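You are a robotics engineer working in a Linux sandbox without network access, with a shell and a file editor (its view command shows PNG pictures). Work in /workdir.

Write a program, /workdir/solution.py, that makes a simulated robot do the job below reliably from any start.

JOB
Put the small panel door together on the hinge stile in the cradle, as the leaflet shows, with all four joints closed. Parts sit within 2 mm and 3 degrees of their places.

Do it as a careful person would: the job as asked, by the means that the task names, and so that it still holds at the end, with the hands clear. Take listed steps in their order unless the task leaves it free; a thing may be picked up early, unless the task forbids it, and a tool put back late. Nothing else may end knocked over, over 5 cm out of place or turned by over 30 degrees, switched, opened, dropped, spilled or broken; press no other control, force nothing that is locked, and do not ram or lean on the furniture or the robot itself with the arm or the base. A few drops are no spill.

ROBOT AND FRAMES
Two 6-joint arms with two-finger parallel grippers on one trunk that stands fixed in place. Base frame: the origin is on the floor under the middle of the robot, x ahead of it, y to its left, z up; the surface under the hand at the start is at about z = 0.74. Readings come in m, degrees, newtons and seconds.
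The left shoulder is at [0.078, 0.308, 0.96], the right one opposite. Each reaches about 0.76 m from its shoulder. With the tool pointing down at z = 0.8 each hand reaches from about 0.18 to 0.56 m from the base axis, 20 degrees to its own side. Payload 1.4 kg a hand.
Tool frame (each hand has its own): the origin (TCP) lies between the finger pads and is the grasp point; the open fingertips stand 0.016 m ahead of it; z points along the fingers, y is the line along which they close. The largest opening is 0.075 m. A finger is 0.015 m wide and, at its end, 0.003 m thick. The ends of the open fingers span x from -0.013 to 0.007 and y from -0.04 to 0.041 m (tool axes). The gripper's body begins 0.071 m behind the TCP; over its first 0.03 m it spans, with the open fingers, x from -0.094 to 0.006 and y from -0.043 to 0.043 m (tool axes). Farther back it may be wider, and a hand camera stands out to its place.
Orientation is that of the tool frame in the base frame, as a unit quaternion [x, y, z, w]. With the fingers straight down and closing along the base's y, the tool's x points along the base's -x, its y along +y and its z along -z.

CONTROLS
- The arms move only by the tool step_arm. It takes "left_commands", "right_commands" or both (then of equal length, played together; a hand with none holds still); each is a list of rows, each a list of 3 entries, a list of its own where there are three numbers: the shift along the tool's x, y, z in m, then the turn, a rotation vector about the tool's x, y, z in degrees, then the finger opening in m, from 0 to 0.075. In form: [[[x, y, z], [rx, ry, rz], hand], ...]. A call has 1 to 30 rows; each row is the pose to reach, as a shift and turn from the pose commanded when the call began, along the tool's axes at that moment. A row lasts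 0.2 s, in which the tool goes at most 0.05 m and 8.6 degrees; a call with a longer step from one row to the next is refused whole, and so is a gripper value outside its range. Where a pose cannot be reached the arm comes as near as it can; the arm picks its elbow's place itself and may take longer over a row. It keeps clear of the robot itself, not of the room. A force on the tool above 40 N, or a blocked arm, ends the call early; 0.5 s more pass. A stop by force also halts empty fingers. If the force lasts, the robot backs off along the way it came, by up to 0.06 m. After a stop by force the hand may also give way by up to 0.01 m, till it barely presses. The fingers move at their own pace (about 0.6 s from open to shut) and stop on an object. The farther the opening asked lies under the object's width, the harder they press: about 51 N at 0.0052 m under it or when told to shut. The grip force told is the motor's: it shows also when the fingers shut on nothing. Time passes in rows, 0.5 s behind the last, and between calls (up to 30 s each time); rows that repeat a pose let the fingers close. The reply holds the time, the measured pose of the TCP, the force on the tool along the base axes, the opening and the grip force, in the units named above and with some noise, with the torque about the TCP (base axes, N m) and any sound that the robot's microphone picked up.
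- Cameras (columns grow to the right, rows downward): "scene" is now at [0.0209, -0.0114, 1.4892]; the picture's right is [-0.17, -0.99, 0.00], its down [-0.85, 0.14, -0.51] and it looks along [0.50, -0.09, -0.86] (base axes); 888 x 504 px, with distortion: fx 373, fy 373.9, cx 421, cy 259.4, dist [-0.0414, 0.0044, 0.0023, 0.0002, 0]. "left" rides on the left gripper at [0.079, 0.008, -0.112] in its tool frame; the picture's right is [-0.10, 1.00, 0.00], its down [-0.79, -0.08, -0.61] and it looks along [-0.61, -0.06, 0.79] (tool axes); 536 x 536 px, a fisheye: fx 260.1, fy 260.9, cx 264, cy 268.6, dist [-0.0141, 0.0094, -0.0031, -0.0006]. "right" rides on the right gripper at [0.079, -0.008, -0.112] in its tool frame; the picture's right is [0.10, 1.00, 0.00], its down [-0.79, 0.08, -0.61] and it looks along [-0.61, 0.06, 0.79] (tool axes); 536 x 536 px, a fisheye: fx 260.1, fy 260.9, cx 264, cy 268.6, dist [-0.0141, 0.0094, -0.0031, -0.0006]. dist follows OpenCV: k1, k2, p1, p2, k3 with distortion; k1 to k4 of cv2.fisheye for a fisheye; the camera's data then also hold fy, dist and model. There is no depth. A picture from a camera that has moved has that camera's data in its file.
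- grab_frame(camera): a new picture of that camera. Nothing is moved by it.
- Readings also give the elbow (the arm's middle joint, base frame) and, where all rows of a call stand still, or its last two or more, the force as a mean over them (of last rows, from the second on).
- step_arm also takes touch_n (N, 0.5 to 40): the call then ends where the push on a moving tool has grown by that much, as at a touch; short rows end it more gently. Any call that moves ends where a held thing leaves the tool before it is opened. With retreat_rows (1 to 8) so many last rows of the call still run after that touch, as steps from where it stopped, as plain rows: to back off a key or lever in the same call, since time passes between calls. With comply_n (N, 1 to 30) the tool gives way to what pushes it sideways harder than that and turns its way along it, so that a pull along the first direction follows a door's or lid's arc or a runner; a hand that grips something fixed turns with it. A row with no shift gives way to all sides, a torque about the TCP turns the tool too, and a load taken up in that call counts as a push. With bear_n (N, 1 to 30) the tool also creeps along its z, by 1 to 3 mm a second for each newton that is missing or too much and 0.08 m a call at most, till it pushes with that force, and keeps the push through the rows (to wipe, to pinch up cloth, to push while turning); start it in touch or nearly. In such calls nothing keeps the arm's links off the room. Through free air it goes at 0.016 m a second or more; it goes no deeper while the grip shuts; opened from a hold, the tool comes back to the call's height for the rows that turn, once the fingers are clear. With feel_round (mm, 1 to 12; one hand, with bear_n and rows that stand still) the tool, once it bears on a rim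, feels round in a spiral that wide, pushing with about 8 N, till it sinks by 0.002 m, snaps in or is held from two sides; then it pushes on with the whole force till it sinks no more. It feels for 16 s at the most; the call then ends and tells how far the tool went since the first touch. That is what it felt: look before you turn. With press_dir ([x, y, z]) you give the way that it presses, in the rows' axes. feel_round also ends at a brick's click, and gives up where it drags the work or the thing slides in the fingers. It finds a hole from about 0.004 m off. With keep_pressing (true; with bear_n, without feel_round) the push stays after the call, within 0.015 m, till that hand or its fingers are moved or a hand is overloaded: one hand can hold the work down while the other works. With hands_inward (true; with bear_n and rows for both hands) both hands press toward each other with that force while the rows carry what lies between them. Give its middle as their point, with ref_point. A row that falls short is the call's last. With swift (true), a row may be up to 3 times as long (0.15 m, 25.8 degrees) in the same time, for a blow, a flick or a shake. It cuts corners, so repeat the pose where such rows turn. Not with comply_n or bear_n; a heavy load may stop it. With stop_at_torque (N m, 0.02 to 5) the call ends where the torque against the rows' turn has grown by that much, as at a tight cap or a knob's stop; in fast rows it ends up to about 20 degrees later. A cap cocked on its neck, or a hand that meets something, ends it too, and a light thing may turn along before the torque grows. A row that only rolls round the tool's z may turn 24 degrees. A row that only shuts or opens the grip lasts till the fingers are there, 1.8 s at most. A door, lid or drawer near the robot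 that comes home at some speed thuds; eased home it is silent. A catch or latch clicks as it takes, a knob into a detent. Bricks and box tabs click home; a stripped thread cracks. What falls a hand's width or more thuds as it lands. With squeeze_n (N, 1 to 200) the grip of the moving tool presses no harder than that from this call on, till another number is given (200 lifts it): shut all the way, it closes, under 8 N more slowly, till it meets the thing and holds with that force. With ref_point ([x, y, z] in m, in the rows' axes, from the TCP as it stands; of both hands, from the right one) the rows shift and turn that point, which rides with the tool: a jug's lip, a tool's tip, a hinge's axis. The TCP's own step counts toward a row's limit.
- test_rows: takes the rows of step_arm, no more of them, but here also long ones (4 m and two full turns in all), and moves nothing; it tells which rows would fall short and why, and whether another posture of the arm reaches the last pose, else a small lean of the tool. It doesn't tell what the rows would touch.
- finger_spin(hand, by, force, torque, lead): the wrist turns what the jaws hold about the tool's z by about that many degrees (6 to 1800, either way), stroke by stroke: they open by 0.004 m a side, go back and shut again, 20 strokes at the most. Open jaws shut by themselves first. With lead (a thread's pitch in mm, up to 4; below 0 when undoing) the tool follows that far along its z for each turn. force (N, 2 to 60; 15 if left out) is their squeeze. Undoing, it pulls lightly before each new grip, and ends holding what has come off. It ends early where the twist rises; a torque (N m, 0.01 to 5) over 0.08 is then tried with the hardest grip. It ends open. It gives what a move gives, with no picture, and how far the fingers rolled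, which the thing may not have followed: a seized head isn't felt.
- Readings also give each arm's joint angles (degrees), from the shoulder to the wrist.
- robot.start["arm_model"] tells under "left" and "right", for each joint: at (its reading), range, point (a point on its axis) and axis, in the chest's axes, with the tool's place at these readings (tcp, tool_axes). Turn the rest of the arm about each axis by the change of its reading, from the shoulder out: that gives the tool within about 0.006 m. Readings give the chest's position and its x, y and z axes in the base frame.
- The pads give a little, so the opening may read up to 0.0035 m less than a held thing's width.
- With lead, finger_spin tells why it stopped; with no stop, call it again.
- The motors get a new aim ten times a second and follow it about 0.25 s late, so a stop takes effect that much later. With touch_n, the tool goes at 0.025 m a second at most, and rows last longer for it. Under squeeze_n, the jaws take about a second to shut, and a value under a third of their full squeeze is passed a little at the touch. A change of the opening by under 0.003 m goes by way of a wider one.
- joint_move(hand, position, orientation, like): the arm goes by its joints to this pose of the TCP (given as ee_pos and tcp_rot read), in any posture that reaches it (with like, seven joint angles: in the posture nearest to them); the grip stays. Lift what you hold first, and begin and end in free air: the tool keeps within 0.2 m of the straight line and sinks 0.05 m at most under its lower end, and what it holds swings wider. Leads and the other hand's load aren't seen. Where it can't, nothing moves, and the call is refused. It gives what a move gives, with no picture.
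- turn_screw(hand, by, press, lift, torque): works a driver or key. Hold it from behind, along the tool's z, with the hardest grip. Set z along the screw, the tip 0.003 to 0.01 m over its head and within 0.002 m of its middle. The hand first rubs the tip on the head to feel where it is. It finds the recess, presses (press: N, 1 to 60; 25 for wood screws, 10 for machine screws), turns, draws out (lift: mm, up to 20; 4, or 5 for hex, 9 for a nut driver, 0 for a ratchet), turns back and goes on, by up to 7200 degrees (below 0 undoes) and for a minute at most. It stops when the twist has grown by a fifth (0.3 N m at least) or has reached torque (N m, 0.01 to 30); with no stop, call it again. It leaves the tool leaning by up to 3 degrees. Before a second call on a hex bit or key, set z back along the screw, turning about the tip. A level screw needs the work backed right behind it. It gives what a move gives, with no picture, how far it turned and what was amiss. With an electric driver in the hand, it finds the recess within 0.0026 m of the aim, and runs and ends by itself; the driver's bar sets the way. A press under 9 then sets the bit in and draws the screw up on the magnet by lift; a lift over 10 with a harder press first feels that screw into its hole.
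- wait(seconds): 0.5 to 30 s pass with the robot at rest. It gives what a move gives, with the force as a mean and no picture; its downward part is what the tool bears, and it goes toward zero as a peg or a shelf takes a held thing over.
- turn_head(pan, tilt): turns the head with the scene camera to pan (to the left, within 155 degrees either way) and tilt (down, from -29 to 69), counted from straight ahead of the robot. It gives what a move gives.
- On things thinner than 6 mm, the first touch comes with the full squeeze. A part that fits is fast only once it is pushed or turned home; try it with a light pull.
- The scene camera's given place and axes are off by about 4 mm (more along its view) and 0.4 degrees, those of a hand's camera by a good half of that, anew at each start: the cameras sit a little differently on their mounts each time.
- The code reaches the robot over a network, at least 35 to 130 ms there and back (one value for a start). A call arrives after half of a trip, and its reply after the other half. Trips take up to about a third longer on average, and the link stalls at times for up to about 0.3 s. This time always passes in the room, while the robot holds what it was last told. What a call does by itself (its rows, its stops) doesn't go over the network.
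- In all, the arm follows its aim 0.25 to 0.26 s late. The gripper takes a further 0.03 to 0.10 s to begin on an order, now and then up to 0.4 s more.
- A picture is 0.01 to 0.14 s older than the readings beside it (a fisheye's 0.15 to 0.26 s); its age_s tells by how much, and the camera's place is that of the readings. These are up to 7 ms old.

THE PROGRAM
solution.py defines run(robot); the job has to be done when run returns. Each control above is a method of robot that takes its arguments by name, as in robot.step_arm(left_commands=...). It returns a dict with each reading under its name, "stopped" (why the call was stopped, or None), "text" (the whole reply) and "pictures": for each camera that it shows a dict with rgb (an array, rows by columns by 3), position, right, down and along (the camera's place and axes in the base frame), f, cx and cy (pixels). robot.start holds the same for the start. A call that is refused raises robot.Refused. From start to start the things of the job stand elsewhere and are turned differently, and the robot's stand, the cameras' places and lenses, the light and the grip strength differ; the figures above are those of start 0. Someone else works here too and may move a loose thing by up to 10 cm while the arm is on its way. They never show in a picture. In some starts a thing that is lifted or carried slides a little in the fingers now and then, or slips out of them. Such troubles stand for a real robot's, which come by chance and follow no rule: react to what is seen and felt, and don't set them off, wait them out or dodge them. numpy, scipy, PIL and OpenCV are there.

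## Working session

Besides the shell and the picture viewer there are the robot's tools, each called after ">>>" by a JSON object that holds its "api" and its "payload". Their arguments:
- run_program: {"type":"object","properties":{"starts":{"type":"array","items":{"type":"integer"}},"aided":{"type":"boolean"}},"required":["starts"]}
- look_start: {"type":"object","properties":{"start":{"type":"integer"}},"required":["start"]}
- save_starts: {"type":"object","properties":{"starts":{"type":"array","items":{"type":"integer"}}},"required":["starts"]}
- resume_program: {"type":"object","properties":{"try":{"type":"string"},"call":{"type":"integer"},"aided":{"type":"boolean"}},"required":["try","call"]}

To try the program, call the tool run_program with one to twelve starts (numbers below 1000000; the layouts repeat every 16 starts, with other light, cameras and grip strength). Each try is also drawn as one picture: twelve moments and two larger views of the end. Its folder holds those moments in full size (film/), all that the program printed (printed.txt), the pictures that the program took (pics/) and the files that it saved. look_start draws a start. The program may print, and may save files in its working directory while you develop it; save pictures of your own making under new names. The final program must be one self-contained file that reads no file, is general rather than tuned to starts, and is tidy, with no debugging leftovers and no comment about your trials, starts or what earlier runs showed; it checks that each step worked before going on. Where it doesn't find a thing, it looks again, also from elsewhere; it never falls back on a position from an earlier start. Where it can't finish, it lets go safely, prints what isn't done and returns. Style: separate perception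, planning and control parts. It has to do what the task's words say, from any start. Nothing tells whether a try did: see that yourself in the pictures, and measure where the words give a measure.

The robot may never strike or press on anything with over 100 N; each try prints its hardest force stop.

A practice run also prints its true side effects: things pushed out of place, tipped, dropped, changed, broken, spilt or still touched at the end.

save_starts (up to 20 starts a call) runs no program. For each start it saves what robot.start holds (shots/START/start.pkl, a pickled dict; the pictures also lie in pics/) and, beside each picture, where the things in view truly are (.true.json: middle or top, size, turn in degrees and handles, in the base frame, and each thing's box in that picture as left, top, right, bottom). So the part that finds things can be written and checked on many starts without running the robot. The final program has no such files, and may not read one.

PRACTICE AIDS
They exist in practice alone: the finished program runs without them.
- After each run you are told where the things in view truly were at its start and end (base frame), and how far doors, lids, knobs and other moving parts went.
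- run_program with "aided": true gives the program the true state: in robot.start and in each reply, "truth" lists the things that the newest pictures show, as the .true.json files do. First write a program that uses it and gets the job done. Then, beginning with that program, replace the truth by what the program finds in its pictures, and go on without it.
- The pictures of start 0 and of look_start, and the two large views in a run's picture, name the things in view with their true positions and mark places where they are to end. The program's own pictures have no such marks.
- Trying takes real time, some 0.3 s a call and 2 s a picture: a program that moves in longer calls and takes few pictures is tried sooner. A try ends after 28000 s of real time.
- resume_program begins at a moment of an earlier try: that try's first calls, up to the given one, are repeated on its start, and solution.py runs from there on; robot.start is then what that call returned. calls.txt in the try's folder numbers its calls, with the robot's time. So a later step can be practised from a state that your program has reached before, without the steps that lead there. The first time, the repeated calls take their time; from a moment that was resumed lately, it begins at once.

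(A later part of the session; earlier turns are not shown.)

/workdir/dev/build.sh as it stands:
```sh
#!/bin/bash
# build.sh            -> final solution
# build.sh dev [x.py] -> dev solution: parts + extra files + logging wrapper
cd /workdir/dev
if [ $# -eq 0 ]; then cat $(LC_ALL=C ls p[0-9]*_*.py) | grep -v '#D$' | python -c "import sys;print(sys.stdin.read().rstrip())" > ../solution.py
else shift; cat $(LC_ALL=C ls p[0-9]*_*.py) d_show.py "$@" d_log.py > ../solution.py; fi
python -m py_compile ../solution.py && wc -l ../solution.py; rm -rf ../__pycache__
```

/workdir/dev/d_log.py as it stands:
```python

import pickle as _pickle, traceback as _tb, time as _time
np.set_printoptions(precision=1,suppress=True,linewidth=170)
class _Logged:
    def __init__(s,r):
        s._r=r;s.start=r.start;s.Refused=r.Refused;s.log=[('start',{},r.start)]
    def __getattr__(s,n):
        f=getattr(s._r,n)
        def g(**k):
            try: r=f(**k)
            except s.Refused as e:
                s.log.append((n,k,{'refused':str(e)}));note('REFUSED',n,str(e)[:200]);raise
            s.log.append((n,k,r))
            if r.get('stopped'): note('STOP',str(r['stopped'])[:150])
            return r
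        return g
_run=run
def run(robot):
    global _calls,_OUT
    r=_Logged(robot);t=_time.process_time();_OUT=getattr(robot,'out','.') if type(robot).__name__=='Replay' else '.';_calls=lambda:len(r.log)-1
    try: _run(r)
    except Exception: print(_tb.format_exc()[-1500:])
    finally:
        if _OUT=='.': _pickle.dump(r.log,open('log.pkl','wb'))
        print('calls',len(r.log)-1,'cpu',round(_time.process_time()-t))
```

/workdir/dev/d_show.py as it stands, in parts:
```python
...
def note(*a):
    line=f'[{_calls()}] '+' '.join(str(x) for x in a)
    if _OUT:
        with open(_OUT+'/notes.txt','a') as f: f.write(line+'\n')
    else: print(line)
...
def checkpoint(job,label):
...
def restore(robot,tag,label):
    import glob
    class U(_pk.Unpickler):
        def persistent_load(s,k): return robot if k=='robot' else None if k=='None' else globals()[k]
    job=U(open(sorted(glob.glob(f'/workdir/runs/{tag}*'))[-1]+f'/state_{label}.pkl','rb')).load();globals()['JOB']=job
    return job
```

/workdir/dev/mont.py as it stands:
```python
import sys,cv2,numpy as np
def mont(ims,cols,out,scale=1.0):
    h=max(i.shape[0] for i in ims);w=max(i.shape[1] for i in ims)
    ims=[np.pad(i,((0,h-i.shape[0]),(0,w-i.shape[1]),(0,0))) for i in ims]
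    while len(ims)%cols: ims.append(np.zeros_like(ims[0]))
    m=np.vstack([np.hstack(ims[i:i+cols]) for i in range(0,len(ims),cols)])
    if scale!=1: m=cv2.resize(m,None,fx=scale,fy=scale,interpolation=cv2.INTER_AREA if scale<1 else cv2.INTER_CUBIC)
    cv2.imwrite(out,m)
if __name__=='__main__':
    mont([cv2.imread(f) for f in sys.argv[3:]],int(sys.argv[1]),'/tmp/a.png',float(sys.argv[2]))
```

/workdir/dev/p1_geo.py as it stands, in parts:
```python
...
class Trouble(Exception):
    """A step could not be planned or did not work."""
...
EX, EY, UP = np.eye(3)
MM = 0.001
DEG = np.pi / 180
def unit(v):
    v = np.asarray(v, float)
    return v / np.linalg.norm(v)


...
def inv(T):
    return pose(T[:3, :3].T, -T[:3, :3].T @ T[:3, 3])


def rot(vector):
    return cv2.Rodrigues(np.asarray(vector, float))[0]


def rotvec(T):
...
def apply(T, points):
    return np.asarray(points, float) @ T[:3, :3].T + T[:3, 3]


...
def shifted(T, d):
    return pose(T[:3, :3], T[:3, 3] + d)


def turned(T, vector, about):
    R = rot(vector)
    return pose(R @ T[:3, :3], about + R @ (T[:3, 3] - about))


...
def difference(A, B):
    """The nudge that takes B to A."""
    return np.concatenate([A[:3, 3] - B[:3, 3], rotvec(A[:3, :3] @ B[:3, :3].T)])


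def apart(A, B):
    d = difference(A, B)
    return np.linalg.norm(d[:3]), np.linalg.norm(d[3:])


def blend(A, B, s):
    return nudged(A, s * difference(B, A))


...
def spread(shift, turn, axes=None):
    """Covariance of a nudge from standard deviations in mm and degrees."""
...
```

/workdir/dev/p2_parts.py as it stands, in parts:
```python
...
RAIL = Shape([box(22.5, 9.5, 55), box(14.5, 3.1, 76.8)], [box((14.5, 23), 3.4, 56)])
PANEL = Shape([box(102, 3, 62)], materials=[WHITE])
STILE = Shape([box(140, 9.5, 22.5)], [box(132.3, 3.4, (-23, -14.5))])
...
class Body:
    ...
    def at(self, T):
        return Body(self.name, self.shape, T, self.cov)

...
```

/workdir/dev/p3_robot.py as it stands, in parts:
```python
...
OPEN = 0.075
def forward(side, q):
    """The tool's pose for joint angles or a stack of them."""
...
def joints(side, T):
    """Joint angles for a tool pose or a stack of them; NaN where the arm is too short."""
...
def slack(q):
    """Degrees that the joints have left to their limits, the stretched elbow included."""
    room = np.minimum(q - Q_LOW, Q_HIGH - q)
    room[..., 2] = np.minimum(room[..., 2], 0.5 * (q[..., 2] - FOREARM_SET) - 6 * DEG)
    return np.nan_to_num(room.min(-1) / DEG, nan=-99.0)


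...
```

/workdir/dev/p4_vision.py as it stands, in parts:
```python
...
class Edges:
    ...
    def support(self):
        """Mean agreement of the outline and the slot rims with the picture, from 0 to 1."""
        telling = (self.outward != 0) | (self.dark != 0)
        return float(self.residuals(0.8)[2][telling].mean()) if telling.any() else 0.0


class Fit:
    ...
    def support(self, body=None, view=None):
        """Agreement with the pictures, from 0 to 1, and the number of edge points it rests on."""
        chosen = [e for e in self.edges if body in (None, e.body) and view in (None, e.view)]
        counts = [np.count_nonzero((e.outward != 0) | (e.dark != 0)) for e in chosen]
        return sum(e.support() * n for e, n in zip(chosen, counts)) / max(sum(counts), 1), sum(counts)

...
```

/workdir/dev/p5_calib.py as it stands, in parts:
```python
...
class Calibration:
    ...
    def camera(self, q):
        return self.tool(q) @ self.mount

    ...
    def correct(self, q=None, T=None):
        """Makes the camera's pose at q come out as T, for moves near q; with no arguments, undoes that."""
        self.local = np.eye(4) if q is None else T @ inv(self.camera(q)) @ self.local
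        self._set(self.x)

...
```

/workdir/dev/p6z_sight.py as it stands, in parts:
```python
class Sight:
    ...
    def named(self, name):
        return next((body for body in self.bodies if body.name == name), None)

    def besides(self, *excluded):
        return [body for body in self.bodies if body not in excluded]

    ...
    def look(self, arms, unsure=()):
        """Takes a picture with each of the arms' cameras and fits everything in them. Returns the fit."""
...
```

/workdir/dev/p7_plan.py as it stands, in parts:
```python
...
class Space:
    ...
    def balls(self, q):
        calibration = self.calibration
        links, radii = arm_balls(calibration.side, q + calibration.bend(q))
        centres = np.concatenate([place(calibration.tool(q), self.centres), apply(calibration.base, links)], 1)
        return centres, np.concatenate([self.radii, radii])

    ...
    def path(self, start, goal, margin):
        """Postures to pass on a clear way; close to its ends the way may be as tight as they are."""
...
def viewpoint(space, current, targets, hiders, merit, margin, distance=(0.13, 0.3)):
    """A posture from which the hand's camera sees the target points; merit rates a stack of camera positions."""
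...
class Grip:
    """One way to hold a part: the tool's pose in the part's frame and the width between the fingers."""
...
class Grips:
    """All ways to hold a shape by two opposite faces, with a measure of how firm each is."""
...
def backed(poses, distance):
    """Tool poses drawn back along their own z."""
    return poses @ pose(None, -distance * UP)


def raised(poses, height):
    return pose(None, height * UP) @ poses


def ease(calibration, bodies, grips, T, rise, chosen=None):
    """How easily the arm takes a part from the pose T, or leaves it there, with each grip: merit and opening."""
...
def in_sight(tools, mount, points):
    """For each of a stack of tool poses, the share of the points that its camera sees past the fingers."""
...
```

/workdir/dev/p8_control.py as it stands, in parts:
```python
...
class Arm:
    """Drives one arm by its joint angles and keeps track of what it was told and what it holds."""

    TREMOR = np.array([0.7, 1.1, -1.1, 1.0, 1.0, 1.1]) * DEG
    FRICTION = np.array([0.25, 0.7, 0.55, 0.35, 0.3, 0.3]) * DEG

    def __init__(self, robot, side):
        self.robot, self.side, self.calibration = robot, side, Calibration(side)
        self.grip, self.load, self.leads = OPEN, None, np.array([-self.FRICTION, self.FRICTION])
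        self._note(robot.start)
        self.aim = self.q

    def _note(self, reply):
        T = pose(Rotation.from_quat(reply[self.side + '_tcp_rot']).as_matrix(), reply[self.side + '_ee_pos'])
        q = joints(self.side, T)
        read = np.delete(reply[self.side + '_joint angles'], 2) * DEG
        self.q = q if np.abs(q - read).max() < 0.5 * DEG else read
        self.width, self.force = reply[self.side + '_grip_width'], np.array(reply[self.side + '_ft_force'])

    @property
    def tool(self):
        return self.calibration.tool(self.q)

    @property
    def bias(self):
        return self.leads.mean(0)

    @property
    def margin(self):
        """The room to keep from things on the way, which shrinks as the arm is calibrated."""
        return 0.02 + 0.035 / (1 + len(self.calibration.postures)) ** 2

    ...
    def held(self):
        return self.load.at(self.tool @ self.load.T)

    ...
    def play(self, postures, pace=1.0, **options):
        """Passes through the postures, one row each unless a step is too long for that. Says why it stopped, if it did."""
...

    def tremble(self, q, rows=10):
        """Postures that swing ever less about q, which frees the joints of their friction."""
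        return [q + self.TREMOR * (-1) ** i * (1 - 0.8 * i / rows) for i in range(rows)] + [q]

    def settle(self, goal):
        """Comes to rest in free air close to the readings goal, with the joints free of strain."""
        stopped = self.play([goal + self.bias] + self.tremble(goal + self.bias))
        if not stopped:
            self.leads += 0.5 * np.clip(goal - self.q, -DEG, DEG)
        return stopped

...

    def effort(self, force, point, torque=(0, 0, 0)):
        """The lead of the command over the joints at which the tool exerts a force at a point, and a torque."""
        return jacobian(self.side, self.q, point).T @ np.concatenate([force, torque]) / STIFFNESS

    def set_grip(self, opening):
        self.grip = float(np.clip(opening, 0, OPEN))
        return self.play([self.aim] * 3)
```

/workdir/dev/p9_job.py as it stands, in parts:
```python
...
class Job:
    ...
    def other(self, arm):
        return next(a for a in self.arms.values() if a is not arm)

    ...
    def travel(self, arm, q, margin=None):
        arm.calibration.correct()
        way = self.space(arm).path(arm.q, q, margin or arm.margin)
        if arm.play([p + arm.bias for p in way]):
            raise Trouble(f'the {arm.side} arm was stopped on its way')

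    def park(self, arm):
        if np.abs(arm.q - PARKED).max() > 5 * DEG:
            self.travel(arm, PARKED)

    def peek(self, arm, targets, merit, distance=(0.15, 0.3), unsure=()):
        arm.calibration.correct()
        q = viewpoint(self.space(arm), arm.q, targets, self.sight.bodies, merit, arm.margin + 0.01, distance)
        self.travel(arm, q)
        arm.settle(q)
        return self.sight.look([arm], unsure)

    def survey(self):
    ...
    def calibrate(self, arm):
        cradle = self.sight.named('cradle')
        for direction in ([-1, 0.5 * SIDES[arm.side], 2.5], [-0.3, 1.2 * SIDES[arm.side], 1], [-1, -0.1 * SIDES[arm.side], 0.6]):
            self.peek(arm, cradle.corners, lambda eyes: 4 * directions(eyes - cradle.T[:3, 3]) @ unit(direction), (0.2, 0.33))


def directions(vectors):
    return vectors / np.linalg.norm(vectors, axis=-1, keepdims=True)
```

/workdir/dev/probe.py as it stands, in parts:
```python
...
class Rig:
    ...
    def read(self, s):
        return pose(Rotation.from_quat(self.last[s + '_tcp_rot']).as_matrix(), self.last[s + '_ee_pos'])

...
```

>>> {"api": "resume_program", "payload": {"try": "009_start34", "call": 61, "aided": true}}

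```text
start 34: the program ran to its end; ended at 175 s after 22 calls; force stops 0; side effects: door rail0 is still touched; picture: runs/010_start34/film.png
truly, at the start (base frame, m): door rail middle [0.385, -0.033, 0.749], turned -155.0 degrees; door rail middle [0.383, 0.143, 0.749], turned 64.0 degrees; plywood panel middle [0.507, -0.312, 0.81], turned -5.0 degrees; plain stile middle [0.5, -0.392, 0.78], turned -5.0 degrees; panel rest middle [0.504, -0.352, 0.755], turned -5.0 degrees; hinge stile middle [0.5, -0.06, 0.774], turned -90.0 degrees; rail rest middle [0.49, 0.23, 0.755], turned -90.0 degrees
truly, at the end (base frame, m): door rail middle [0.5, -0.177, 0.852], turned 90.0 degrees; door rail middle [0.383, 0.143, 0.749], turned 64.0 degrees; plywood panel middle [0.507, -0.312, 0.81], turned -5.0 degrees; plain stile middle [0.5, -0.392, 0.78], turned -5.0 degrees; hinge stile middle [0.5, -0.06, 0.775], turned -90.0 degrees; panel rest middle [0.504, -0.352, 0.755], turned -5.0 degrees; leaflet middle [0.815, -0.005, 0.873], turned -86.0 degrees; rail rest middle [0.49, 0.23, 0.755], turned -90.0 degrees
calls 22 cpu 16
```

```bash
cd /workdir; ls runs | tail -1; cut -c1-210 runs/010*/notes.txt; cd dev; python mont.py 2 0.7 $(ls ../runs/010*/fit* | tail -4)
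```

```text
010_start34
[2] observer [-29.7 231.7  75.2]
[4] look ['r', 'l'] ['[-1.4  0.2 -0.1  0.1  0.2  0.2]', '[-2.   2.9 -3.  -0.1 -0.4  0.3]'] ce:0.63/669 pt:0.61/84 pl:0.36/131 se:0.48/25 r1:0.51/178
[4] err [ 1.3 -2.9  2.1  1.1  0.3  0.5] [([0.497, -0.179, 0.882], 90.0, 1)]
[6] look ['r', 'l'] ['[-1.5  0.3  0.   0.1  0.2  0.3]', '[ 0.2  0.8 -0.5  0.  -0.2  0.1]'] ce:0.63/670 pt:0.65/74 pl:0.37/131 se:0.50/25 r1:0.51/180
[6] err [ 1.  -3.1  2.3  1.2  0.3  0.5] [([0.497, -0.179, 0.882], 90.0, 1)]
[7]   steer [ 0.9 -4.8 -1.3  3.5 -1.1  1.1] 3.4mm 0.37
[8]   steer [ 0.1 -2.9  0.3 -1.4  0.9 -0.1] 2.5mm 0.40
[9]   steer [ 0.9  0.9 -0.7  5.3 -0.8  0.3] 2.4mm 0.56
[10]   steer [-1.9  0.2  0.1 -0.2 -1.4 -0.7] 1.1mm 0.06
[12] look ['r', 'l'] ['[-1.1 -0.5  0.6  0.1  0.3  0.1]', '[ 0.2  0.9 -0.5  0.  -0.2  0.1]'] ce:0.62/667 pt:0.65/65 pl:0.36/129 se:0.52/25 r1:0.50/169
[12] err [ 0.   0.4 26.9  0.  -0.1 -0. ] [([0.5, -0.177, 0.879], 90.0, 0)]
[12] CHECKPOINT hover
[13] 22 err [ 0.6  0.3 22.2 -0.2  0.  -0.2] [0.8 0.2 0.5]
[14] 18 err [-0.1 -0.3 18.8 -0.2 -0.  -0.1] [ 0.3 -0.4 -0.4]
[15] 14 err [ 1.1  0.4 14.4 -0.2 -0.  -0.1] [ 0.3  0.  -0.4]
[16] 10 err [ 1.2  0.4  9.9 -0.3 -0.1 -0.3] [0.1 1.  0. ]
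[17] 6 err [ 0.3  0.5  5.  -0.4 -0.1 -0. ] [ 0.1  0.3 -0.6]
[18] 2 err [ 1.   0.2  2.  -0.2 -0.  -0.1] [0.1 0.6 0.1]
[19] -2 err [ 0.6  0.6 -0.5  0.   0.  -0.2] [-0.5  0.   1.6]
[20] -6 err [ 0.4  0.3 -0.9  0.3  0.1 -0.2] [-4.4 -1.9  5. ]
[22] look ['r', 'l'] ['[-2.7  0.7  2.1  0.1  0.3  0.2]', '[-0.6  0.5 -0.6 -0.1 -0.6  0.1]'] ce:0.52/718 pt:0.67/69 pl:0.35/116 se:0.52/25 r1:0.46/161
[22] err [-1.  -0.4  0.8  0.6  0.3  0.1] [([0.5, -0.177, 0.852], 90.0, 0)]
```

View /tmp/a.png

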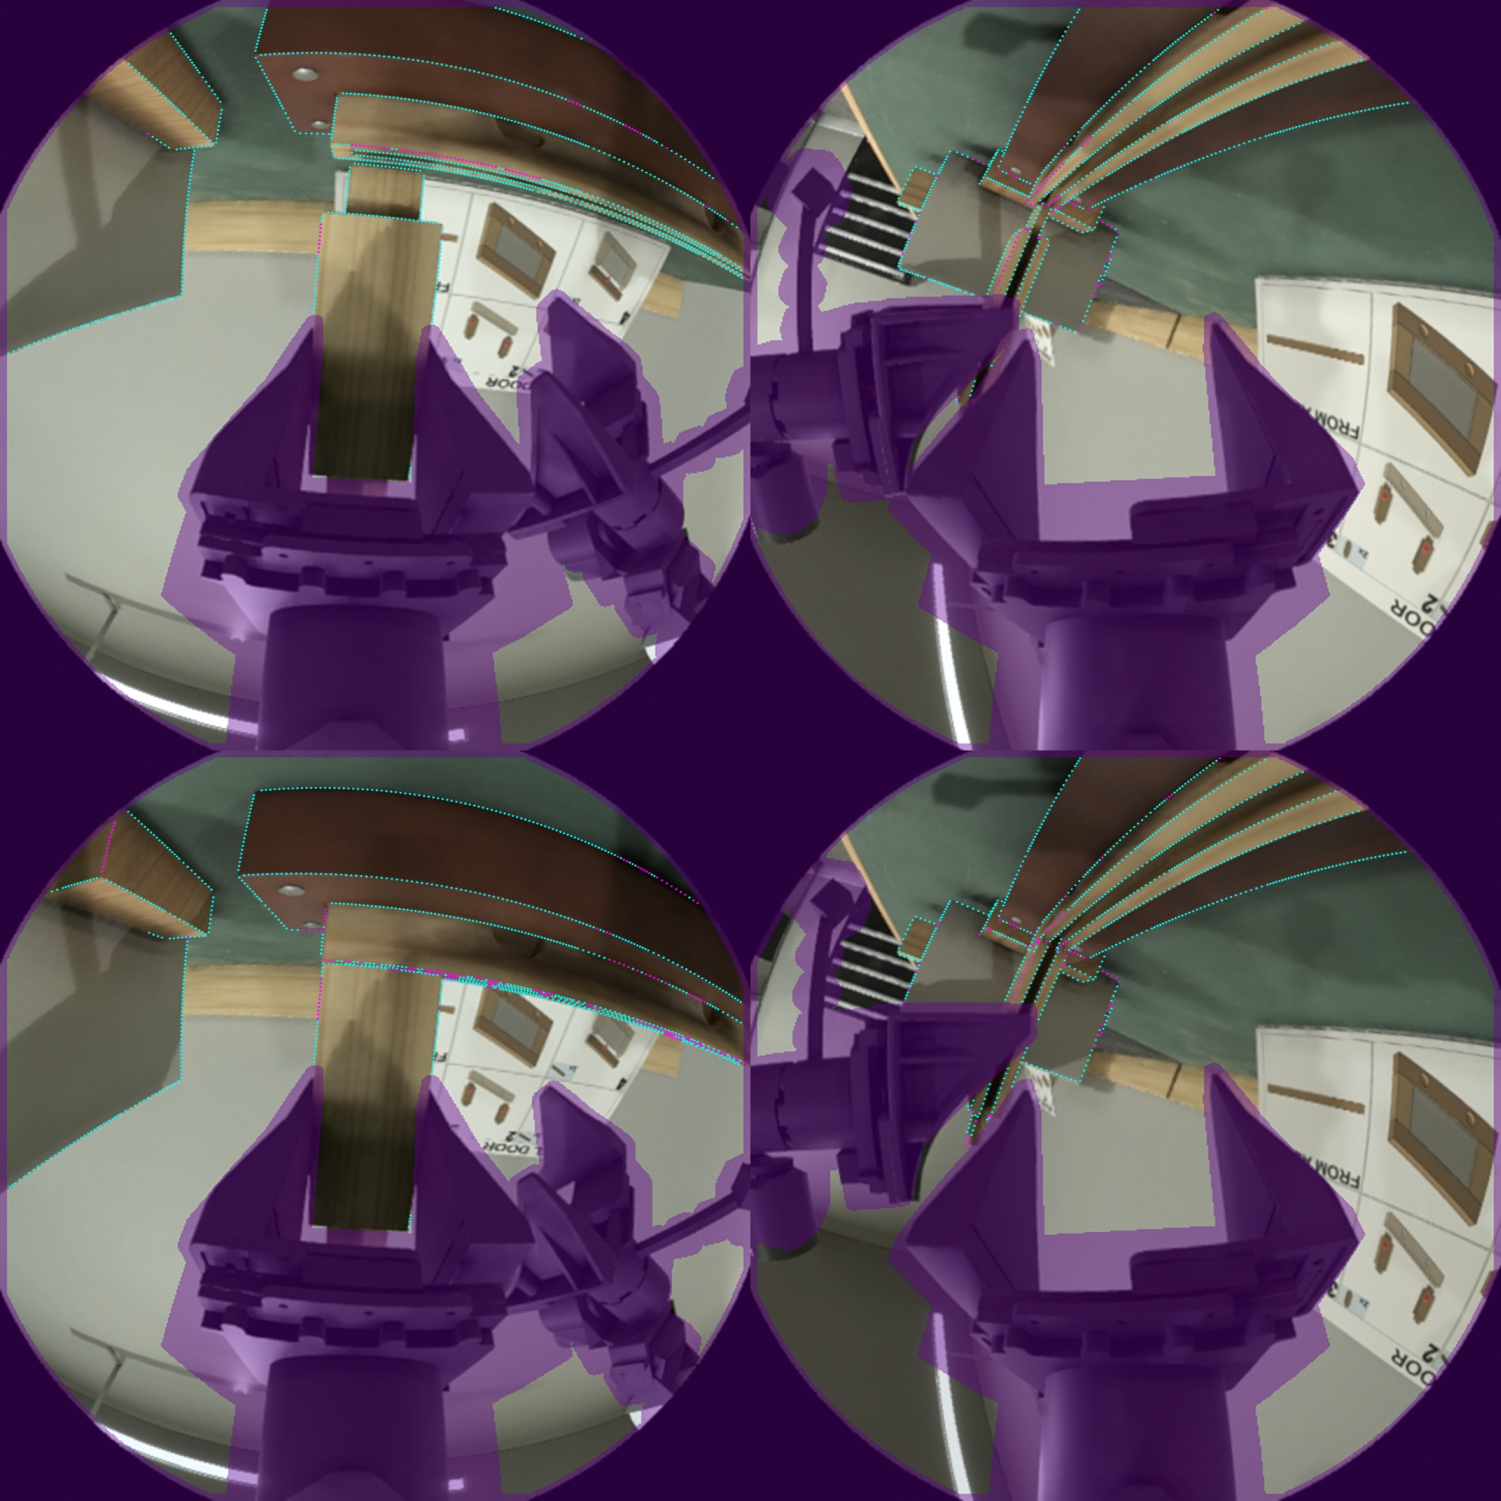

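```bash
cd /workdir/dev; head -3 ../runs/010*/calls.txt | cut -c1-150; cat > e7.py <<'E'
def run(robot):
    job=restore(robot,'009','hover');arm=job.arm;goal=job.goal;rng=np.random.default_rng(0)
    G=raised(goal,.06)@inv(arm.load.T);q0=arm.calibration.joints(G);note(q0/DEG,arm.leads/DEG*10)
    arm.leads=np.array([-arm.FRICTION,arm.FRICTION]);arm.settle(q0);arm.settle(q0);arm.settle(q0);note('bias',arm.bias/DEG*10)
    b=arm.bias.copy()
    for j in (1,2,3):
        L=[]
        for a in (.4,.8,1.2,1.6,1.2,.8,.4,0,-.4,-.8,-1.2):
            arm.play([q0+b+np.eye(6)[j]*a*DEG]);L.append((arm.q-q0)[1:4]/DEG*100)
        note('joint',j,np.array(L).round().astype(int).T.tolist());arm.settle(q0)
    tip=inv(G)@raised(goal,.06)@np.array([0,0,0,1.]);tip=apply(inv(G),raised(goal,.06)[:3,3]-.077*UP)
    F=arm.FRICTION*[1,1,-1,1,1,1]
    def test(name,f):
        E=[]
        for k in range(8):
            T=shifted(G,rng.normal(size=3)*.003);q=arm.calibration.joints(T);f(q);E.append((apply(arm.tool,tip)-apply(T,tip))*1e3)
        note(name,'mean',np.mean(E,0),'sd',np.std(E,0))
    test('tremble',lambda q:arm.play([q+b]+arm.tremble(q+b)))
    for s in (1.3,2):
        test(f'decay {s}',lambda q:arm.play([q+b+F*s*(-1)**i*(1-.5*i/12) for i in range(12)]+[q+b]))
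        test(f'slow decay {s}',lambda q:arm.play([q+b+F*s*(-1)**(i//2)*(1-.6*(i//2)/6) for i in range(12)]+[q+b]))
    for s in (.7,1.0):
        def f(q):
            d=np.clip((q-arm.q)/(.06*DEG),-1,1);arm.play([q+b+d*arm.FRICTION*s]*4+[q+b])
        test(f'lead {s}',f)
E
./build.sh dev e6.py e7.py
```

```text
1 0.8 s joint_move
2 4.4 s step_arm
3 5.2 s joint_move
1606 ../solution.py
```

>>> {"api": "resume_program", "payload": {"try": "009_start34", "call": 61, "aided": true}}

```text
start 34: the program ran to its end; ended at 339 s after 95 calls; force stops 0; side effects: door rail0 is still touched; picture: runs/011_start34/film.png
truly, at the start (base frame, m): door rail middle [0.385, -0.033, 0.749], turned -155.0 degrees; door rail middle [0.383, 0.143, 0.749], turned 64.0 degrees; plywood panel middle [0.507, -0.312, 0.81], turned -5.0 degrees; plain stile middle [0.5, -0.392, 0.78], turned -5.0 degrees; panel rest middle [0.504, -0.352, 0.755], turned -5.0 degrees; hinge stile middle [0.5, -0.06, 0.774], turned -90.0 degrees; rail rest middle [0.49, 0.23, 0.755], turned -90.0 degrees
truly, at the end (base frame, m): door rail middle [0.494, -0.177, 0.908], turned 90.0 degrees; door rail middle [0.383, 0.143, 0.749], turned 64.0 degrees; plywood panel middle [0.507, -0.312, 0.81], turned -5.0 degrees; plain stile middle [0.5, -0.392, 0.78], turned -5.0 degrees; hinge stile middle [0.5, -0.06, 0.774], turned -90.0 degrees; panel rest middle [0.504, -0.352, 0.755], turned -5.0 degrees; leaflet middle [0.815, -0.005, 0.873], turned -86.0 degrees; rail rest middle [0.49, 0.23, 0.755], turned -90.0 degrees
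calls 95 cpu 1
```

```bash
cd /workdir; cut -c1-250 runs/011*/notes.txt
```

```text
[0] [ 23.7   8.5 141.  -40.5 112.3   9.4] [[-0.9 -6.8 -6.1 -7.9  1.3 -0.2]
 [ 1.5  6.7  1.5 -1.2  4.5  3. ]]
[3] bias [ 0.7 -3.2 -2.8 -3.   2.1 -0.5]
[14] joint 1 [[9, 9, 36, 63, 57, 58, 58, 51, -11, -37, -90], [18, 12, 16, 14, 11, 7, 14, 9, 1, -6, 0], [-19, 6, 21, 34, 42, 45, 22, 50, 56, 39, 75]]
[26] joint 2 [[-36, -39, -34, -37, -43, -39, -40, -29, -34, -43, -36], [1, 20, 79, 105, 107, 109, 70, 40, -24, -36, -103], [44, 63, 28, 40, 53, 45, 60, 51, 67, 76, 58]]
[38] joint 3 [[-18, -18, -18, -10, -16, -17, -23, -12, -15, -14, -20], [-12, -10, -19, -14, -27, -25, -20, -10, -12, -21, -16], [64, 71, 150, 137, 184, 166, 110, 28, 32, 6, -13]]
[47] tremble mean [-1.2 -0.2  0.4] sd [0.6 0.3 0.9]
[55] decay 1.3 mean [-0.4 -0.   1.2] sd [1.2 0.3 1.1]
[63] slow decay 1.3 mean [-1.  -0.5  0.6] sd [0.6 0.4 0.5]
[71] decay 2 mean [-0.9  0.1  1. ] sd [0.8 0.5 0.7]
[79] slow decay 2 mean [-0.8 -0.3  0.2] sd [0.6 0.7 0.6]
[87] lead 0.7 mean [-0.2 -0.4  0.6] sd [1.  1.  1.7]
[95] lead 1.0 mean [-0.4 -0.2  1.7] sd [1.5 1.4 2.1]
```

```bash
cd /workdir/dev; python - <<'E'
s=open('p8_control.py').read()
s=s.replace('''    TREMOR = np.array([0.7, 1.1, -1.1, 1.0, 1.0, 1.1]) * DEG
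    FRICTION = np.array([0.25, 0.7, 0.55, 0.35, 0.3, 0.3]) * DEG
''','''    TREMOR = np.array([0.42, 1.1, -0.9, 0.65, 0.55, 0.55]) * DEG
''')
s=s.replace("        self.grip, self.load, self.leads = OPEN, None, np.array([-self.FRICTION, self.FRICTION])\n","        self.grip, self.load, self.bias = OPEN, None, np.zeros(6)\n")
s=s.replace('''    @property
    def bias(self):
        return self.leads.mean(0)

''','')
i,j=s.index('    def tremble'),s.index('    def effort')
s=s[:i]+'''    def tremble(self, way, fading=10, lead=0):
        """Follows the readings in way with a tremor, which frees the joints of their friction and then fades."""
        rows = np.array(list(way) + [way[-1]] * (fading + 1)) + self.bias + lead
        size = np.concatenate([np.full(len(way), 0.9), np.linspace(1, 0.35, fading), [0]])
        return self.play(rows + np.outer(size * (-1) ** (np.arange(len(rows)) // 2), self.TREMOR))

    def settle(self, way, tolerance=1.2 * MM, tries=2):
        """Follows the readings in way through free air and comes to rest at the last, learning the joints' sag."""
        for _ in range(tries):
            stopped = self.tremble(way)
            error = way[-1] - self.q
            shift, turn = apart(forward(self.side, way[-1]), forward(self.side, self.q))
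            note('  settle', error / DEG * 10, f'{shift / MM:.1f}mm {turn / DEG:.2f}', 'bias', self.bias / DEG * 10)  #D
            if stopped or np.abs(error).max() > 2.5 * DEG:
                raise Trouble(f'the {self.side} arm is held back')
            self.bias = np.clip(self.bias + np.where(np.abs(error) > 0.3 * DEG, 0.8, 0.5) * error, -4 * DEG, 4 * DEG)
            if shift + 0.08 * turn < tolerance:
                break
            way = way[-1:]

    def line(self, T, step=6 * MM):
        """Readings along the straight way from the present true pose to T."""
        start = self.tool
        shift, turn = apart(T, start)
        count = max(1, int(np.ceil(max(shift / step, turn / (step / 0.15)))))
        q = self.calibration.joints(np.array([blend(start, T, (i + 1) / count) for i in range(count)]))
        if not (slack(q) > -2).all():
            raise Trouble(f'the {self.side} arm cannot reach')
        return list(q)

    def glide(self, T, **options):
        """Goes straight through free air to the true pose T."""
        self.settle(self.line(T), **options)

'''+s[j:]
open('p8_control.py','w').write(s)

s=open('p7_plan.py').read()
s+='''class Fitting:
    """How a part goes into the door: its goal poses, the feet that lead the way, and their heights on the way down."""

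    HEIGHTS = {RAIL: [(28, 28), (17, 17), (9, 9), (0, 0)],
               PANEL: [(146, 146), (132, 132), (123, 127), (112, 120), (108, 110), (60, 60), (13, 13), (0, 0)],
               STILE: [(30, 30), (27, 32), (17, 25), (17, 17), (9, 9), (0, 0)]}

    def __init__(self, shape, cradle, end=0):
        self.shape, self.cradle, self.heights = shape, cradle, np.array(self.HEIGHTS[shape]) * MM
        if shape is RAIL:
            self.home = cradle @ pose(rot(UP * np.pi * (end > 0)), [end * 0.1175, 0, 0.055])
            feet, flips = [(end * 0.1175, 0, -0.022)] * 2, [EX]
        elif shape is PANEL:
            self.home = cradle @ pose(None, 0.055 * UP)
            feet, flips = [(-0.1, 0, -0.007), (0.1, 0, -0.007)], [EX, EY, UP]
        else:
            self.home = cradle @ pose(None, 0.1325 * UP)
            feet, flips = [(-0.1175, 0, 0.11), (0.1175, 0, 0.11)], [UP]
        self.feet = apply(cradle, feet)
        self.goals = [self.home] + [self.home @ pose(rot(axis * np.pi)) for axis in flips]

    def nearest(self, T):
        return min(self.goals, key=lambda goal: apart(goal, T)[1])

    def offsets(self, T):
        """Where each foot of a part at T is from its place, along the cradle's axes."""
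        return (apply(T @ inv(self.nearest(T)), self.feet) - self.feet) @ self.cradle[:3, :3]

    def pose(self, goal, offsets):
        """The part's pose at which its feet have these offsets."""
        moves, span = np.asarray(offsets) @ self.cradle[:3, :3].T, self.feet[1] - self.feet[0]
        turn = np.cross(span, moves[1] - moves[0]) / max(span @ span, 1e-6)
        return shifted(turned(goal, turn, self.feet.mean(0)), moves.mean(0))


class Planner:
    """Chooses arm, grip and intermediate steps that bring a part from where it is to its place in the door."""

    RISE = 0.04

    def __init__(self, calibrations, bench):
        self.calibrations, self.bench = calibrations, bench
        self.grips = {shape: Grips(shape) for shape in (RAIL, PANEL, STILE)}

    def _grip(self, shape, i, opening):
        grips = self.grips[shape]
        return Grip(grips.poses[i], grips.widths[i], opening[i])

    def takes(self, part, bodies, T=None):
        """For each arm, the merit of and the opening for taking the part with each grip."""
        grips, found = self.grips[part.shape], {}
        for side, calibration in self.calibrations.items():
            merit, opening = ease(calibration, bodies, grips, part.T if T is None else T, self.RISE)
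            found[side] = merit + grips.firmness, opening
        return found

    def fits(self, fittings, bodies):
        """For each arm and each goal of the fittings, the merit of fitting the part with each grip."""
        found = []
        for fitting, (side, calibration) in itertools.product(fittings, self.calibrations.items()):
            grips = self.grips[fitting.shape]
            for goal in fitting.goals:
                merit, opening = ease(calibration, bodies, grips, goal, fitting.heights[0].max() + 0.01)
                merit += in_sight(goal @ grips.poses, calibration.mount, np.linspace(*fitting.feet, 3) + 0.01 * UP)
                found.append((side, fitting, goal, merit, opening))
        return found

    def direct(self, part, takes, fits):
        """The best way to take the part and fit it with the same grip, as its merit and its steps."""
        best = -np.inf, None
        for side, fitting, goal, merit, release in fits:
            total = merit + takes[side][0]
            i = total.argmax()
            if total[i] > best[0]:
                best = total[i], [('take', side, self._grip(part.shape, i, takes[side][1])), ('fit', side, fitting, goal, release[i])]
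        return best


'''
open('p7_plan.py','w').write(s)

s=open('p9_job.py').read()
s=s.replace("arm.settle(q)","arm.settle([q], tries=1)")
s=s.replace('''

def directions(vectors):
    return vectors / np.linalg.norm(vectors, axis=-1, keepdims=True)
''','''
    def go(self, arm, T, tries=2):
        """Travels to the true tool pose T and comes to rest there."""
        arm.calibration.correct()
        q = arm.calibration.joints(T)
        if slack(q) < -1:
            raise Trouble(f'the {arm.side} arm cannot reach')
        self.travel(arm, q)
        arm.settle([q], tries=tries)

    def take(self, part, side, grip):
        arm, sight = self.arms[side], self.sight
        self.park(self.other(arm))
        arm.set_grip(grip.opening)
        self.go(arm, backed(part.T @ grip.T, 0.05))
        sight.look([arm], [part])
        arm.glide(backed(part.T @ grip.T, 0.022))
        sight.look([arm])
        arm.glide(part.T @ grip.T)
        sight.look([arm])
        note('before close', difference(arm.tool, part.T @ grip.T) / ([MM] * 3 + [DEG] * 3))  #D
        arm.set_grip(0)
        note('width', arm.width)  #D
        sight.bodies.remove(part)
        arm.load = part.at(inv(arm.tool) @ part.T)
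        arm.load.cov = spread(2.5, 2.5)
        T0 = arm.load.T  #D
        arm.tremble(arm.line(raised(arm.tool, Planner.RISE)), 0)
        arm.settle([arm.aim - arm.bias], tries=1)
        sight.look([arm])
        note('in hand', difference(arm.load.T, T0) / ([MM] * 3 + [DEG] * 3), arm.load.support[0].round(2))  #D

    def watch(self, arm, fitting):
        """Puts the other hand's camera where it sees the part's feet across the holding hand's line of sight."""
        watcher = self.other(arm)
        watcher.calibration.correct()
        feet = fitting.feet + fitting.heights[0].max() * UP
        spot = feet.mean(0)
        targets = (feet[:, None] + np.array(list(itertools.product((-1, 1), repeat=3))) * 0.02).reshape(-1, 3)
        own = unit((arm.calibration.camera(arm.q)[:3, 3] - spot) * [1, 1, 0])
        space = self.space(watcher)
        lowered = arm.calibration.joints(raised(arm.tool, -fitting.heights[0].max()))
        centres, radii = self.space(arm).balls(np.array([arm.q, lowered]))
        space.other = np.vstack(centres), np.tile(radii, 2)
        q = viewpoint(space, watcher.q, targets, self.sight.bodies, lambda eyes: 4 * np.abs(np.cross(directions(eyes - spot), own)[:, 2]), 0.03, (0.13, 0.25))
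        self.travel(watcher, q)
        watcher.settle([q], tries=1)
        note('watcher', (watcher.calibration.camera(q)[:3, 3] - spot) @ fitting.cradle[:3, :3] / MM, 'own', own @ fitting.cradle[:3, :3])  #D
        return watcher

    def fit(self, part, side, fitting, goal, release):
        arm, sight = self.arms[side], self.sight
        if np.linalg.norm(fitting.feet[0] - (goal @ inv(arm.load.T))[:3, 3]) < np.linalg.norm(fitting.feet[1] - (goal @ inv(arm.load.T))[:3, 3]):
            fitting.feet = fitting.feet[::-1]

        def tool_at(offsets):
            return fitting.pose(goal, offsets) @ inv(arm.load.T)

        def where():
            offsets = fitting.offsets(arm.held.T)
            note('    feet', (offsets / MM).ravel(), 'tilt', rotvec(inv(goal) @ arm.held.T) / DEG, 'F', arm.force, tru(self, arm.held))  #D
            return offsets

        hover = np.outer(fitting.heights[0], UP)
        self.go(arm, raised(tool_at(hover), 0.018))
        eyes = [arm, self.watch(arm, fitting)]
        arm.load.cov = spread(3, 3)
        sight.look(eyes)
        for _ in range(4):
            arm.glide(tool_at(hover))
            sight.look(eyes)
            if np.abs(where() - hover).max() < 0.9 * MM:
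                break
        checkpoint(self, 'hover_' + part.name[0] + part.name[-1])  #D
        for heights in fitting.heights[1:]:
            note('  station', heights / MM)  #D
            for attempt in range(6):
                arm.tremble(arm.line(tool_at(np.outer(heights, UP)), 2.5 * MM), 6)
                where()  #D
                sight.look(eyes)
                now = where()[:, 2]
                stuck = now - heights > (2 if heights.any() else 1.2) * MM
                if not stuck.any():
                    break
                resting = np.outer(np.maximum(heights, now - 1.5 * MM), UP)
                swing = np.outer(stuck if attempt % 2 == 0 else [1, 1], (EY, EX)[attempt % 2]) * (2.5 + 0.6 * attempt) * MM
                way = arm.calibration.joints(np.array([tool_at(resting + swing * np.sin(a)) for a in np.linspace(0, 4 * np.pi, 21)]))
                point = (fitting.feet + np.outer(now, UP))[stuck].mean(0)
                arm.tremble(way, 2, arm.effort(-(1.5 + 0.4 * attempt) * UP, point))
                note('  jiggled', attempt)  #D
                where()  #D
            else:
                raise Trouble(f'the {part.name} does not go in')
        arm.set_grip(release)
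        part.T, part.cov, arm.load = goal, spread(0.6, 0.4), None
        sight.bodies.append(part)
        arm.glide(backed(arm.tool, 0.05), tries=1)
        sight.look(eyes)
        note('placed', (fitting.offsets(part.T) / MM).ravel(), tru(self, part))  #D


def directions(vectors):
    return vectors / np.linalg.norm(vectors, axis=-1, keepdims=True)
''')
open('p9_job.py','w').write(s)
E
cat >> d_show.py <<'E'
def truths(job):
    out=[]
    for n,k,r in job.robot.log[::-1][:60]:
        if 'truth' in r and n in ('grab_frame','start'): out+=r['truth'] if isinstance(r['truth'],list) else r['truth']['things']
    return out
def tru(job,b):
    """true centre of body b relative to the hinge stile, cradle axes, mm"""
    T=truths(job);name={'r':'door rail','p':'plywood panel','s':'plain stile'}[b.name[0]];C=job.sight.named('cradle').T
    h=[t for t in T if t['name']=='hinge stile']
    if h: job._h=np.array([*h[0]['centre'][:2],.797])
    if not hasattr(job,'_h'): return ''
    for t in T:
        d=(t['centre']-job._h)@C[:3,:3];mine=apply(inv(C),b.T[:3,3])
        if t['name']==name and np.linalg.norm(d-mine)<.04: return f"est-true {(mine-d)*1e3} tilt {t['tilt']}"
    return 'no truth'
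def true_groove(job,b):
    T=[t for t in truths(job) if t['name']=='door rail' and np.linalg.norm(t['centre']-b.T[:3,3])<.022]
    if not T: return 0
    T.sort(key=lambda t:np.linalg.norm(t['centre']-b.T[:3,3]))
    y=T[0]['yaw']*DEG;return np.round(np.cos(y)*b.T[0,0]+np.sin(y)*b.T[1,0])
E
cat > e6.py <<'E'
def do(job,parts,fittings):
    for a in job.arms.values(): a.calibration.correct()
    P=Planner({s:a.calibration for s,a in job.arms.items()},job.sight.bench);best=(-np.inf,)
    for b in parts:
        obs=job.sight.besides(b);m,steps=P.direct(b,P.takes(b,obs),P.fits(fittings,obs))
        if m>best[0]: best=m,b,steps
    m,b,steps=best;g=steps[0][2];note('PLAN',b.name,m,steps[0][1],'grip',g.T[:3,3]*1e3,g.T[:3,2]*10,g.width,g.opening,'tool@goal',(steps[1][3]@g.T)[:3,2]*10)
    for s in steps: getattr(job,s[0])(b,*s[1:])
    return b,steps[1][2]
def run(robot):
    job=Job(robot);job.survey()
    for arm in list(job.arms.values())[::-1]:
        job.calibrate(arm);job.park(arm) if arm.side=='right' else 0
    rails=[b for b in job.sight.bodies if b.shape is RAIL];C=job.sight.named('cradle').T
    for b in rails:
        g=true_groove(job,b);note('marks',g,(np.array(b.marks).reshape(-1,4)*100).round().tolist())
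        if g<0: b.T=b.T@pose(rot(UP*np.pi))
    F=[Fitting(RAIL,C,e) for e in (-1,1)]
    while rails:
        b,f=do(job,rails,F);rails.remove(b);F.remove(f)
    checkpoint(job,'rails')
    do(job,[job.sight.named('panel')],[Fitting(PANEL,C)]);checkpoint(job,'panel')
    do(job,[job.sight.named('stile')],[Fitting(STILE,C)]);checkpoint(job,'stile')
E
./build.sh dev e6.py
```

```text
1710 ../solution.py
```

>>> {"api": "run_program", "payload": {"starts": [34], "aided": true}}

```text
start 34: the program ran to its end; ended at 219 s after 72 calls; force stops 0; side effects: none; picture: runs/012_start34/film.png
truly, at the start (base frame, m): door rail middle [0.385, -0.033, 0.749], turned -155.0 degrees; door rail middle [0.383, 0.143, 0.749], turned 64.0 degrees; plywood panel middle [0.507, -0.312, 0.81], turned -5.0 degrees; plain stile middle [0.5, -0.392, 0.78], turned -5.0 degrees; panel rest middle [0.504, -0.352, 0.755], turned -5.0 degrees; hinge stile middle [0.5, -0.06, 0.774], turned -90.0 degrees; rail rest middle [0.49, 0.23, 0.755], turned -90.0 degrees
truly, at the end (base frame, m): door rail middle [0.5, -0.178, 0.852], turned 90.0 degrees; door rail middle [0.383, 0.143, 0.749], turned 64.0 degrees; plywood panel middle [0.507, -0.312, 0.81], turned -5.0 degrees; plain stile middle [0.5, -0.392, 0.78], turned -5.0 degrees; hinge stile middle [0.5, -0.06, 0.774], turned -90.0 degrees; panel rest middle [0.504, -0.352, 0.755], turned -5.0 degrees; leaflet middle [0.815, -0.005, 0.873], turned -86.0 degrees; rail rest middle [0.49, 0.23, 0.755], turned -90.0 degrees
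Traceback (most recent call last):
  File "solution.py", line 1706, in run
    try: _run(r)
         ~~~~^^^
  File "solution.py", line 1682, in run
    b,f=do(job,rails,F);rails.remove(b);F.remove(f)
        ~~^^^^^^^^^^^^^
  File "solution.py", line 1669, in do
    m,b,steps=best;g=steps[0][2];note('PLAN',b.name,m,steps[0][1],'grip',g.T[:3,3]*1e3,g.T[:3,2]*10,g.width,g.opening,'tool@goal',(steps[1][3]@g.T)[:3,2]*10)
    ^^^^^^^^^
ValueError: not enough values to unpack (expected 3, got 1)

calls 72 cpu 96
```

```bash
cd /workdir; grep -v "look\|settle" runs/012*/notes.txt | cut -c1-170
```

```text
[25] marks -1.0 [[0.0, 0.0, 0.0, 0.0], [0.0, 0.0, 0.0, 0.0], [0.0, 0.0, 0.0, 0.0], [0.0, 0.0, 0.0, 0.0], [0.0, 0.0, 0.0, 0.0], [0.0, 0.0, 4.0, 16.0]]
[25] marks 1.0 [[0.0, 0.0, 4.0, 46.0], [0.0, 0.0, 2.0, 51.0], [0.0, 0.0, 4.0, 47.0], [0.0, 0.0, 0.0, 0.0], [0.0, 0.0, 0.0, 0.0], [0.0, 0.0, 0.0, 41.0]]
[25] PLAN rail 1 7.49452613425545 right grip [  0.  -13.   -2.7] [0.  9.4 3.4] 0.045 0.073 tool@goal [ 9.4  0.1 -3.4]
[36] before close [ 1.4  0.8  0.1  0.3 -0.1  0.1]
[37] width 0.044
[40] in hand [ 0.  -1.6  0.1 -0.5  0.1  0.1] 0.61
[45] watcher [-244.9  -28.2   68.6] own [ 0. -1.  0.]
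[51]     feet [ 2.5 -0.8 27.   2.5 -0.8 27. ] tilt [-0.3  0.   0.3] F [-0.7  0.   0.3] est-true [ 0.   1.8 -0. ] tilt 0
[55]     feet [ 0.2 -0.8 27.4  0.2 -0.8 27.4] tilt [ 0.5 -0.1  0. ] F [ 0.  -0.2  0.1] est-true [ 0.5  1.8 -0.6] tilt 0
[55] CHECKPOINT hover_r1
[55]   station [17. 17.]
[56]     feet [-1.2 -0.1 15.6 -1.2 -0.1 15.6] tilt [ 0.   0.2 -0.2] F [ 0.3  0.  -1.2] est-true [ -0.4   1.8 -12.4] tilt 0
[58]     feet [-1.7  0.  15.8 -1.7  0.  15.8] tilt [-0.   0.1 -0.4] F [ 0.3  0.  -1.2] est-true [ 0.   2.  -0.2] tilt 0
[58]   station [9. 9.]
[59]     feet [-1.1  1.8 14.  -1.1  1.8 14. ] tilt [-0.7  0.2  0.1] F [-2.5  0.4  0.4] est-true [ 0.6  2.7 -2. ] tilt 0
[61]     feet [-2.6  0.6 14.6 -2.6  0.6 14.6] tilt [-1.3  0.2  0. ] F [-2.5  0.4  0.4] est-true [ 0.2 -0.2  0.6] tilt 1
[62]   jiggled 0
[62]     feet [-0.6  0.5 11.4 -0.6  0.5 11.4] tilt [ 0. -0.  0.] F [0.4 0.1 0.1] est-true [ 1.9  1.5 -2.6] tilt 1
[63]     feet [-1.4  0.5  9.7 -1.4  0.5  9.7] tilt [-0.1  0.3 -0.1] F [-0.5 -0.6 -0.2] est-true [ 1.4  1.3 -4.3] tilt 1
[65]     feet [-0.3 -0.   9.3 -0.3 -0.   9.3] tilt [1.  0.3 0. ] F [-0.5 -0.6 -0.2] est-true [-0.4  0.2  0.3] tilt 1
[65]   station [0. 0.]
[66]     feet [-0.1  0.4  0.8 -0.1  0.4  0.8] tilt [-0.1  0.1  0. ] F [-0.6  0.1  1.3] est-true [-0.6 -0.8 -8.2] tilt 1
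[68]     feet [-0.7  0.5  1.2 -0.7  0.5  1.2] tilt [-0.2  0.1 -0.1] F [-0.6  0.1  1.3] est-true [-0.   0.3  0.2] tilt 0
[72] placed [-0.1 -0.   0.  -0.1 -0.   0. ] est-true [-0.7  0.5  0. ] tilt 0
```

```bash
cd /workdir/dev; grep "look" ../runs/012*/notes.txt | tail -9 | cut -c1-190; python - <<'E'
from dv import *
ims=[]
for n in (47,55,65):
    f=sorted(glob.glob(f'../runs/012*/fit0{n}_*'),key=os.path.getmtime)[-1];im=cv2.imread(f);ims.append(im[130:560,250:650])
mont(ims,3,'/tmp/a.png',1.6)
E
```

```text
[40] look ['r'] ['[ 0.4  0.1 -0.2 -0.   0.   0.1]'] ce:0.65/523 rt:0.80/89 r2:0.67/20 r1:0.61/99
[47] look ['r', 'l'] ['[-1.4  2.3 -3.6  0.2  0.1  0.2]', '[-1.5  3.2 -2.6  0.  -0.3  0.2]'] ce:0.65/657 pt:0.64/75 pl:0.37/159 se:0.57/26 r1:0.52/184
[51] look ['r', 'l'] ['[-0.7  0.4 -0.5  0.1  0.3  0.1]', '[ 0.1  1.  -0.5  0.  -0.1  0.1]'] ce:0.62/661 pt:0.63/85 pl:0.37/130 se:0.57/26 r1:0.48/200
[55] look ['r', 'l'] ['[-0.8  0.1 -0.4  0.1  0.3  0.1]', '[ 0.2  1.  -0.6  0.  -0.1  0.1]'] ce:0.63/664 pt:0.64/88 pl:0.36/132 se:0.57/26 r1:0.49/196
[58] look ['r', 'l'] ['[-1.8  0.3  0.4  0.1  0.5  0.3]', '[ 0.   1.2 -0.6 -0.1 -0.1  0.1]'] ce:0.58/674 pt:0.64/85 pl:0.37/123 se:0.56/26 r1:0.51/187
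[61] look ['r', 'l'] ['[-2.1  1.6  0.5 -0.   0.4  0.4]', '[-1.3  0.7 -1.3 -0.1 -0.8  0.1]'] ce:0.53/695 pt:0.66/62 pl:0.38/122 se:0.58/26 r1:0.47/192
[65] look ['r', 'l'] ['[-1.2  0.5  0.3  0.1  0.4  0.1]', '[-0.4  0.7 -0.9 -0.  -0.5  0. ]'] ce:0.54/724 pt:0.67/62 pl:0.38/121 se:0.59/26 r1:0.46/182
[68] look ['r', 'l'] ['[-1.4  1.   0.3  0.   0.4  0.1]', '[-0.7  0.6 -1.1 -0.  -0.6  0.1]'] ce:0.52/721 pt:0.67/64 pl:0.35/119 se:0.60/26 r1:0.45/185
[72] look ['r', 'l'] ['[-1.6  1.2  0.4  0.1  0.1  0.3]', '[-0.3  0.9 -0.9 -0.1 -0.4  0. ]'] ce:0.56/689 pt:0.62/91 pl:0.37/154 se:0.60/28 rt:0.82/4 r1:0.53/286
```

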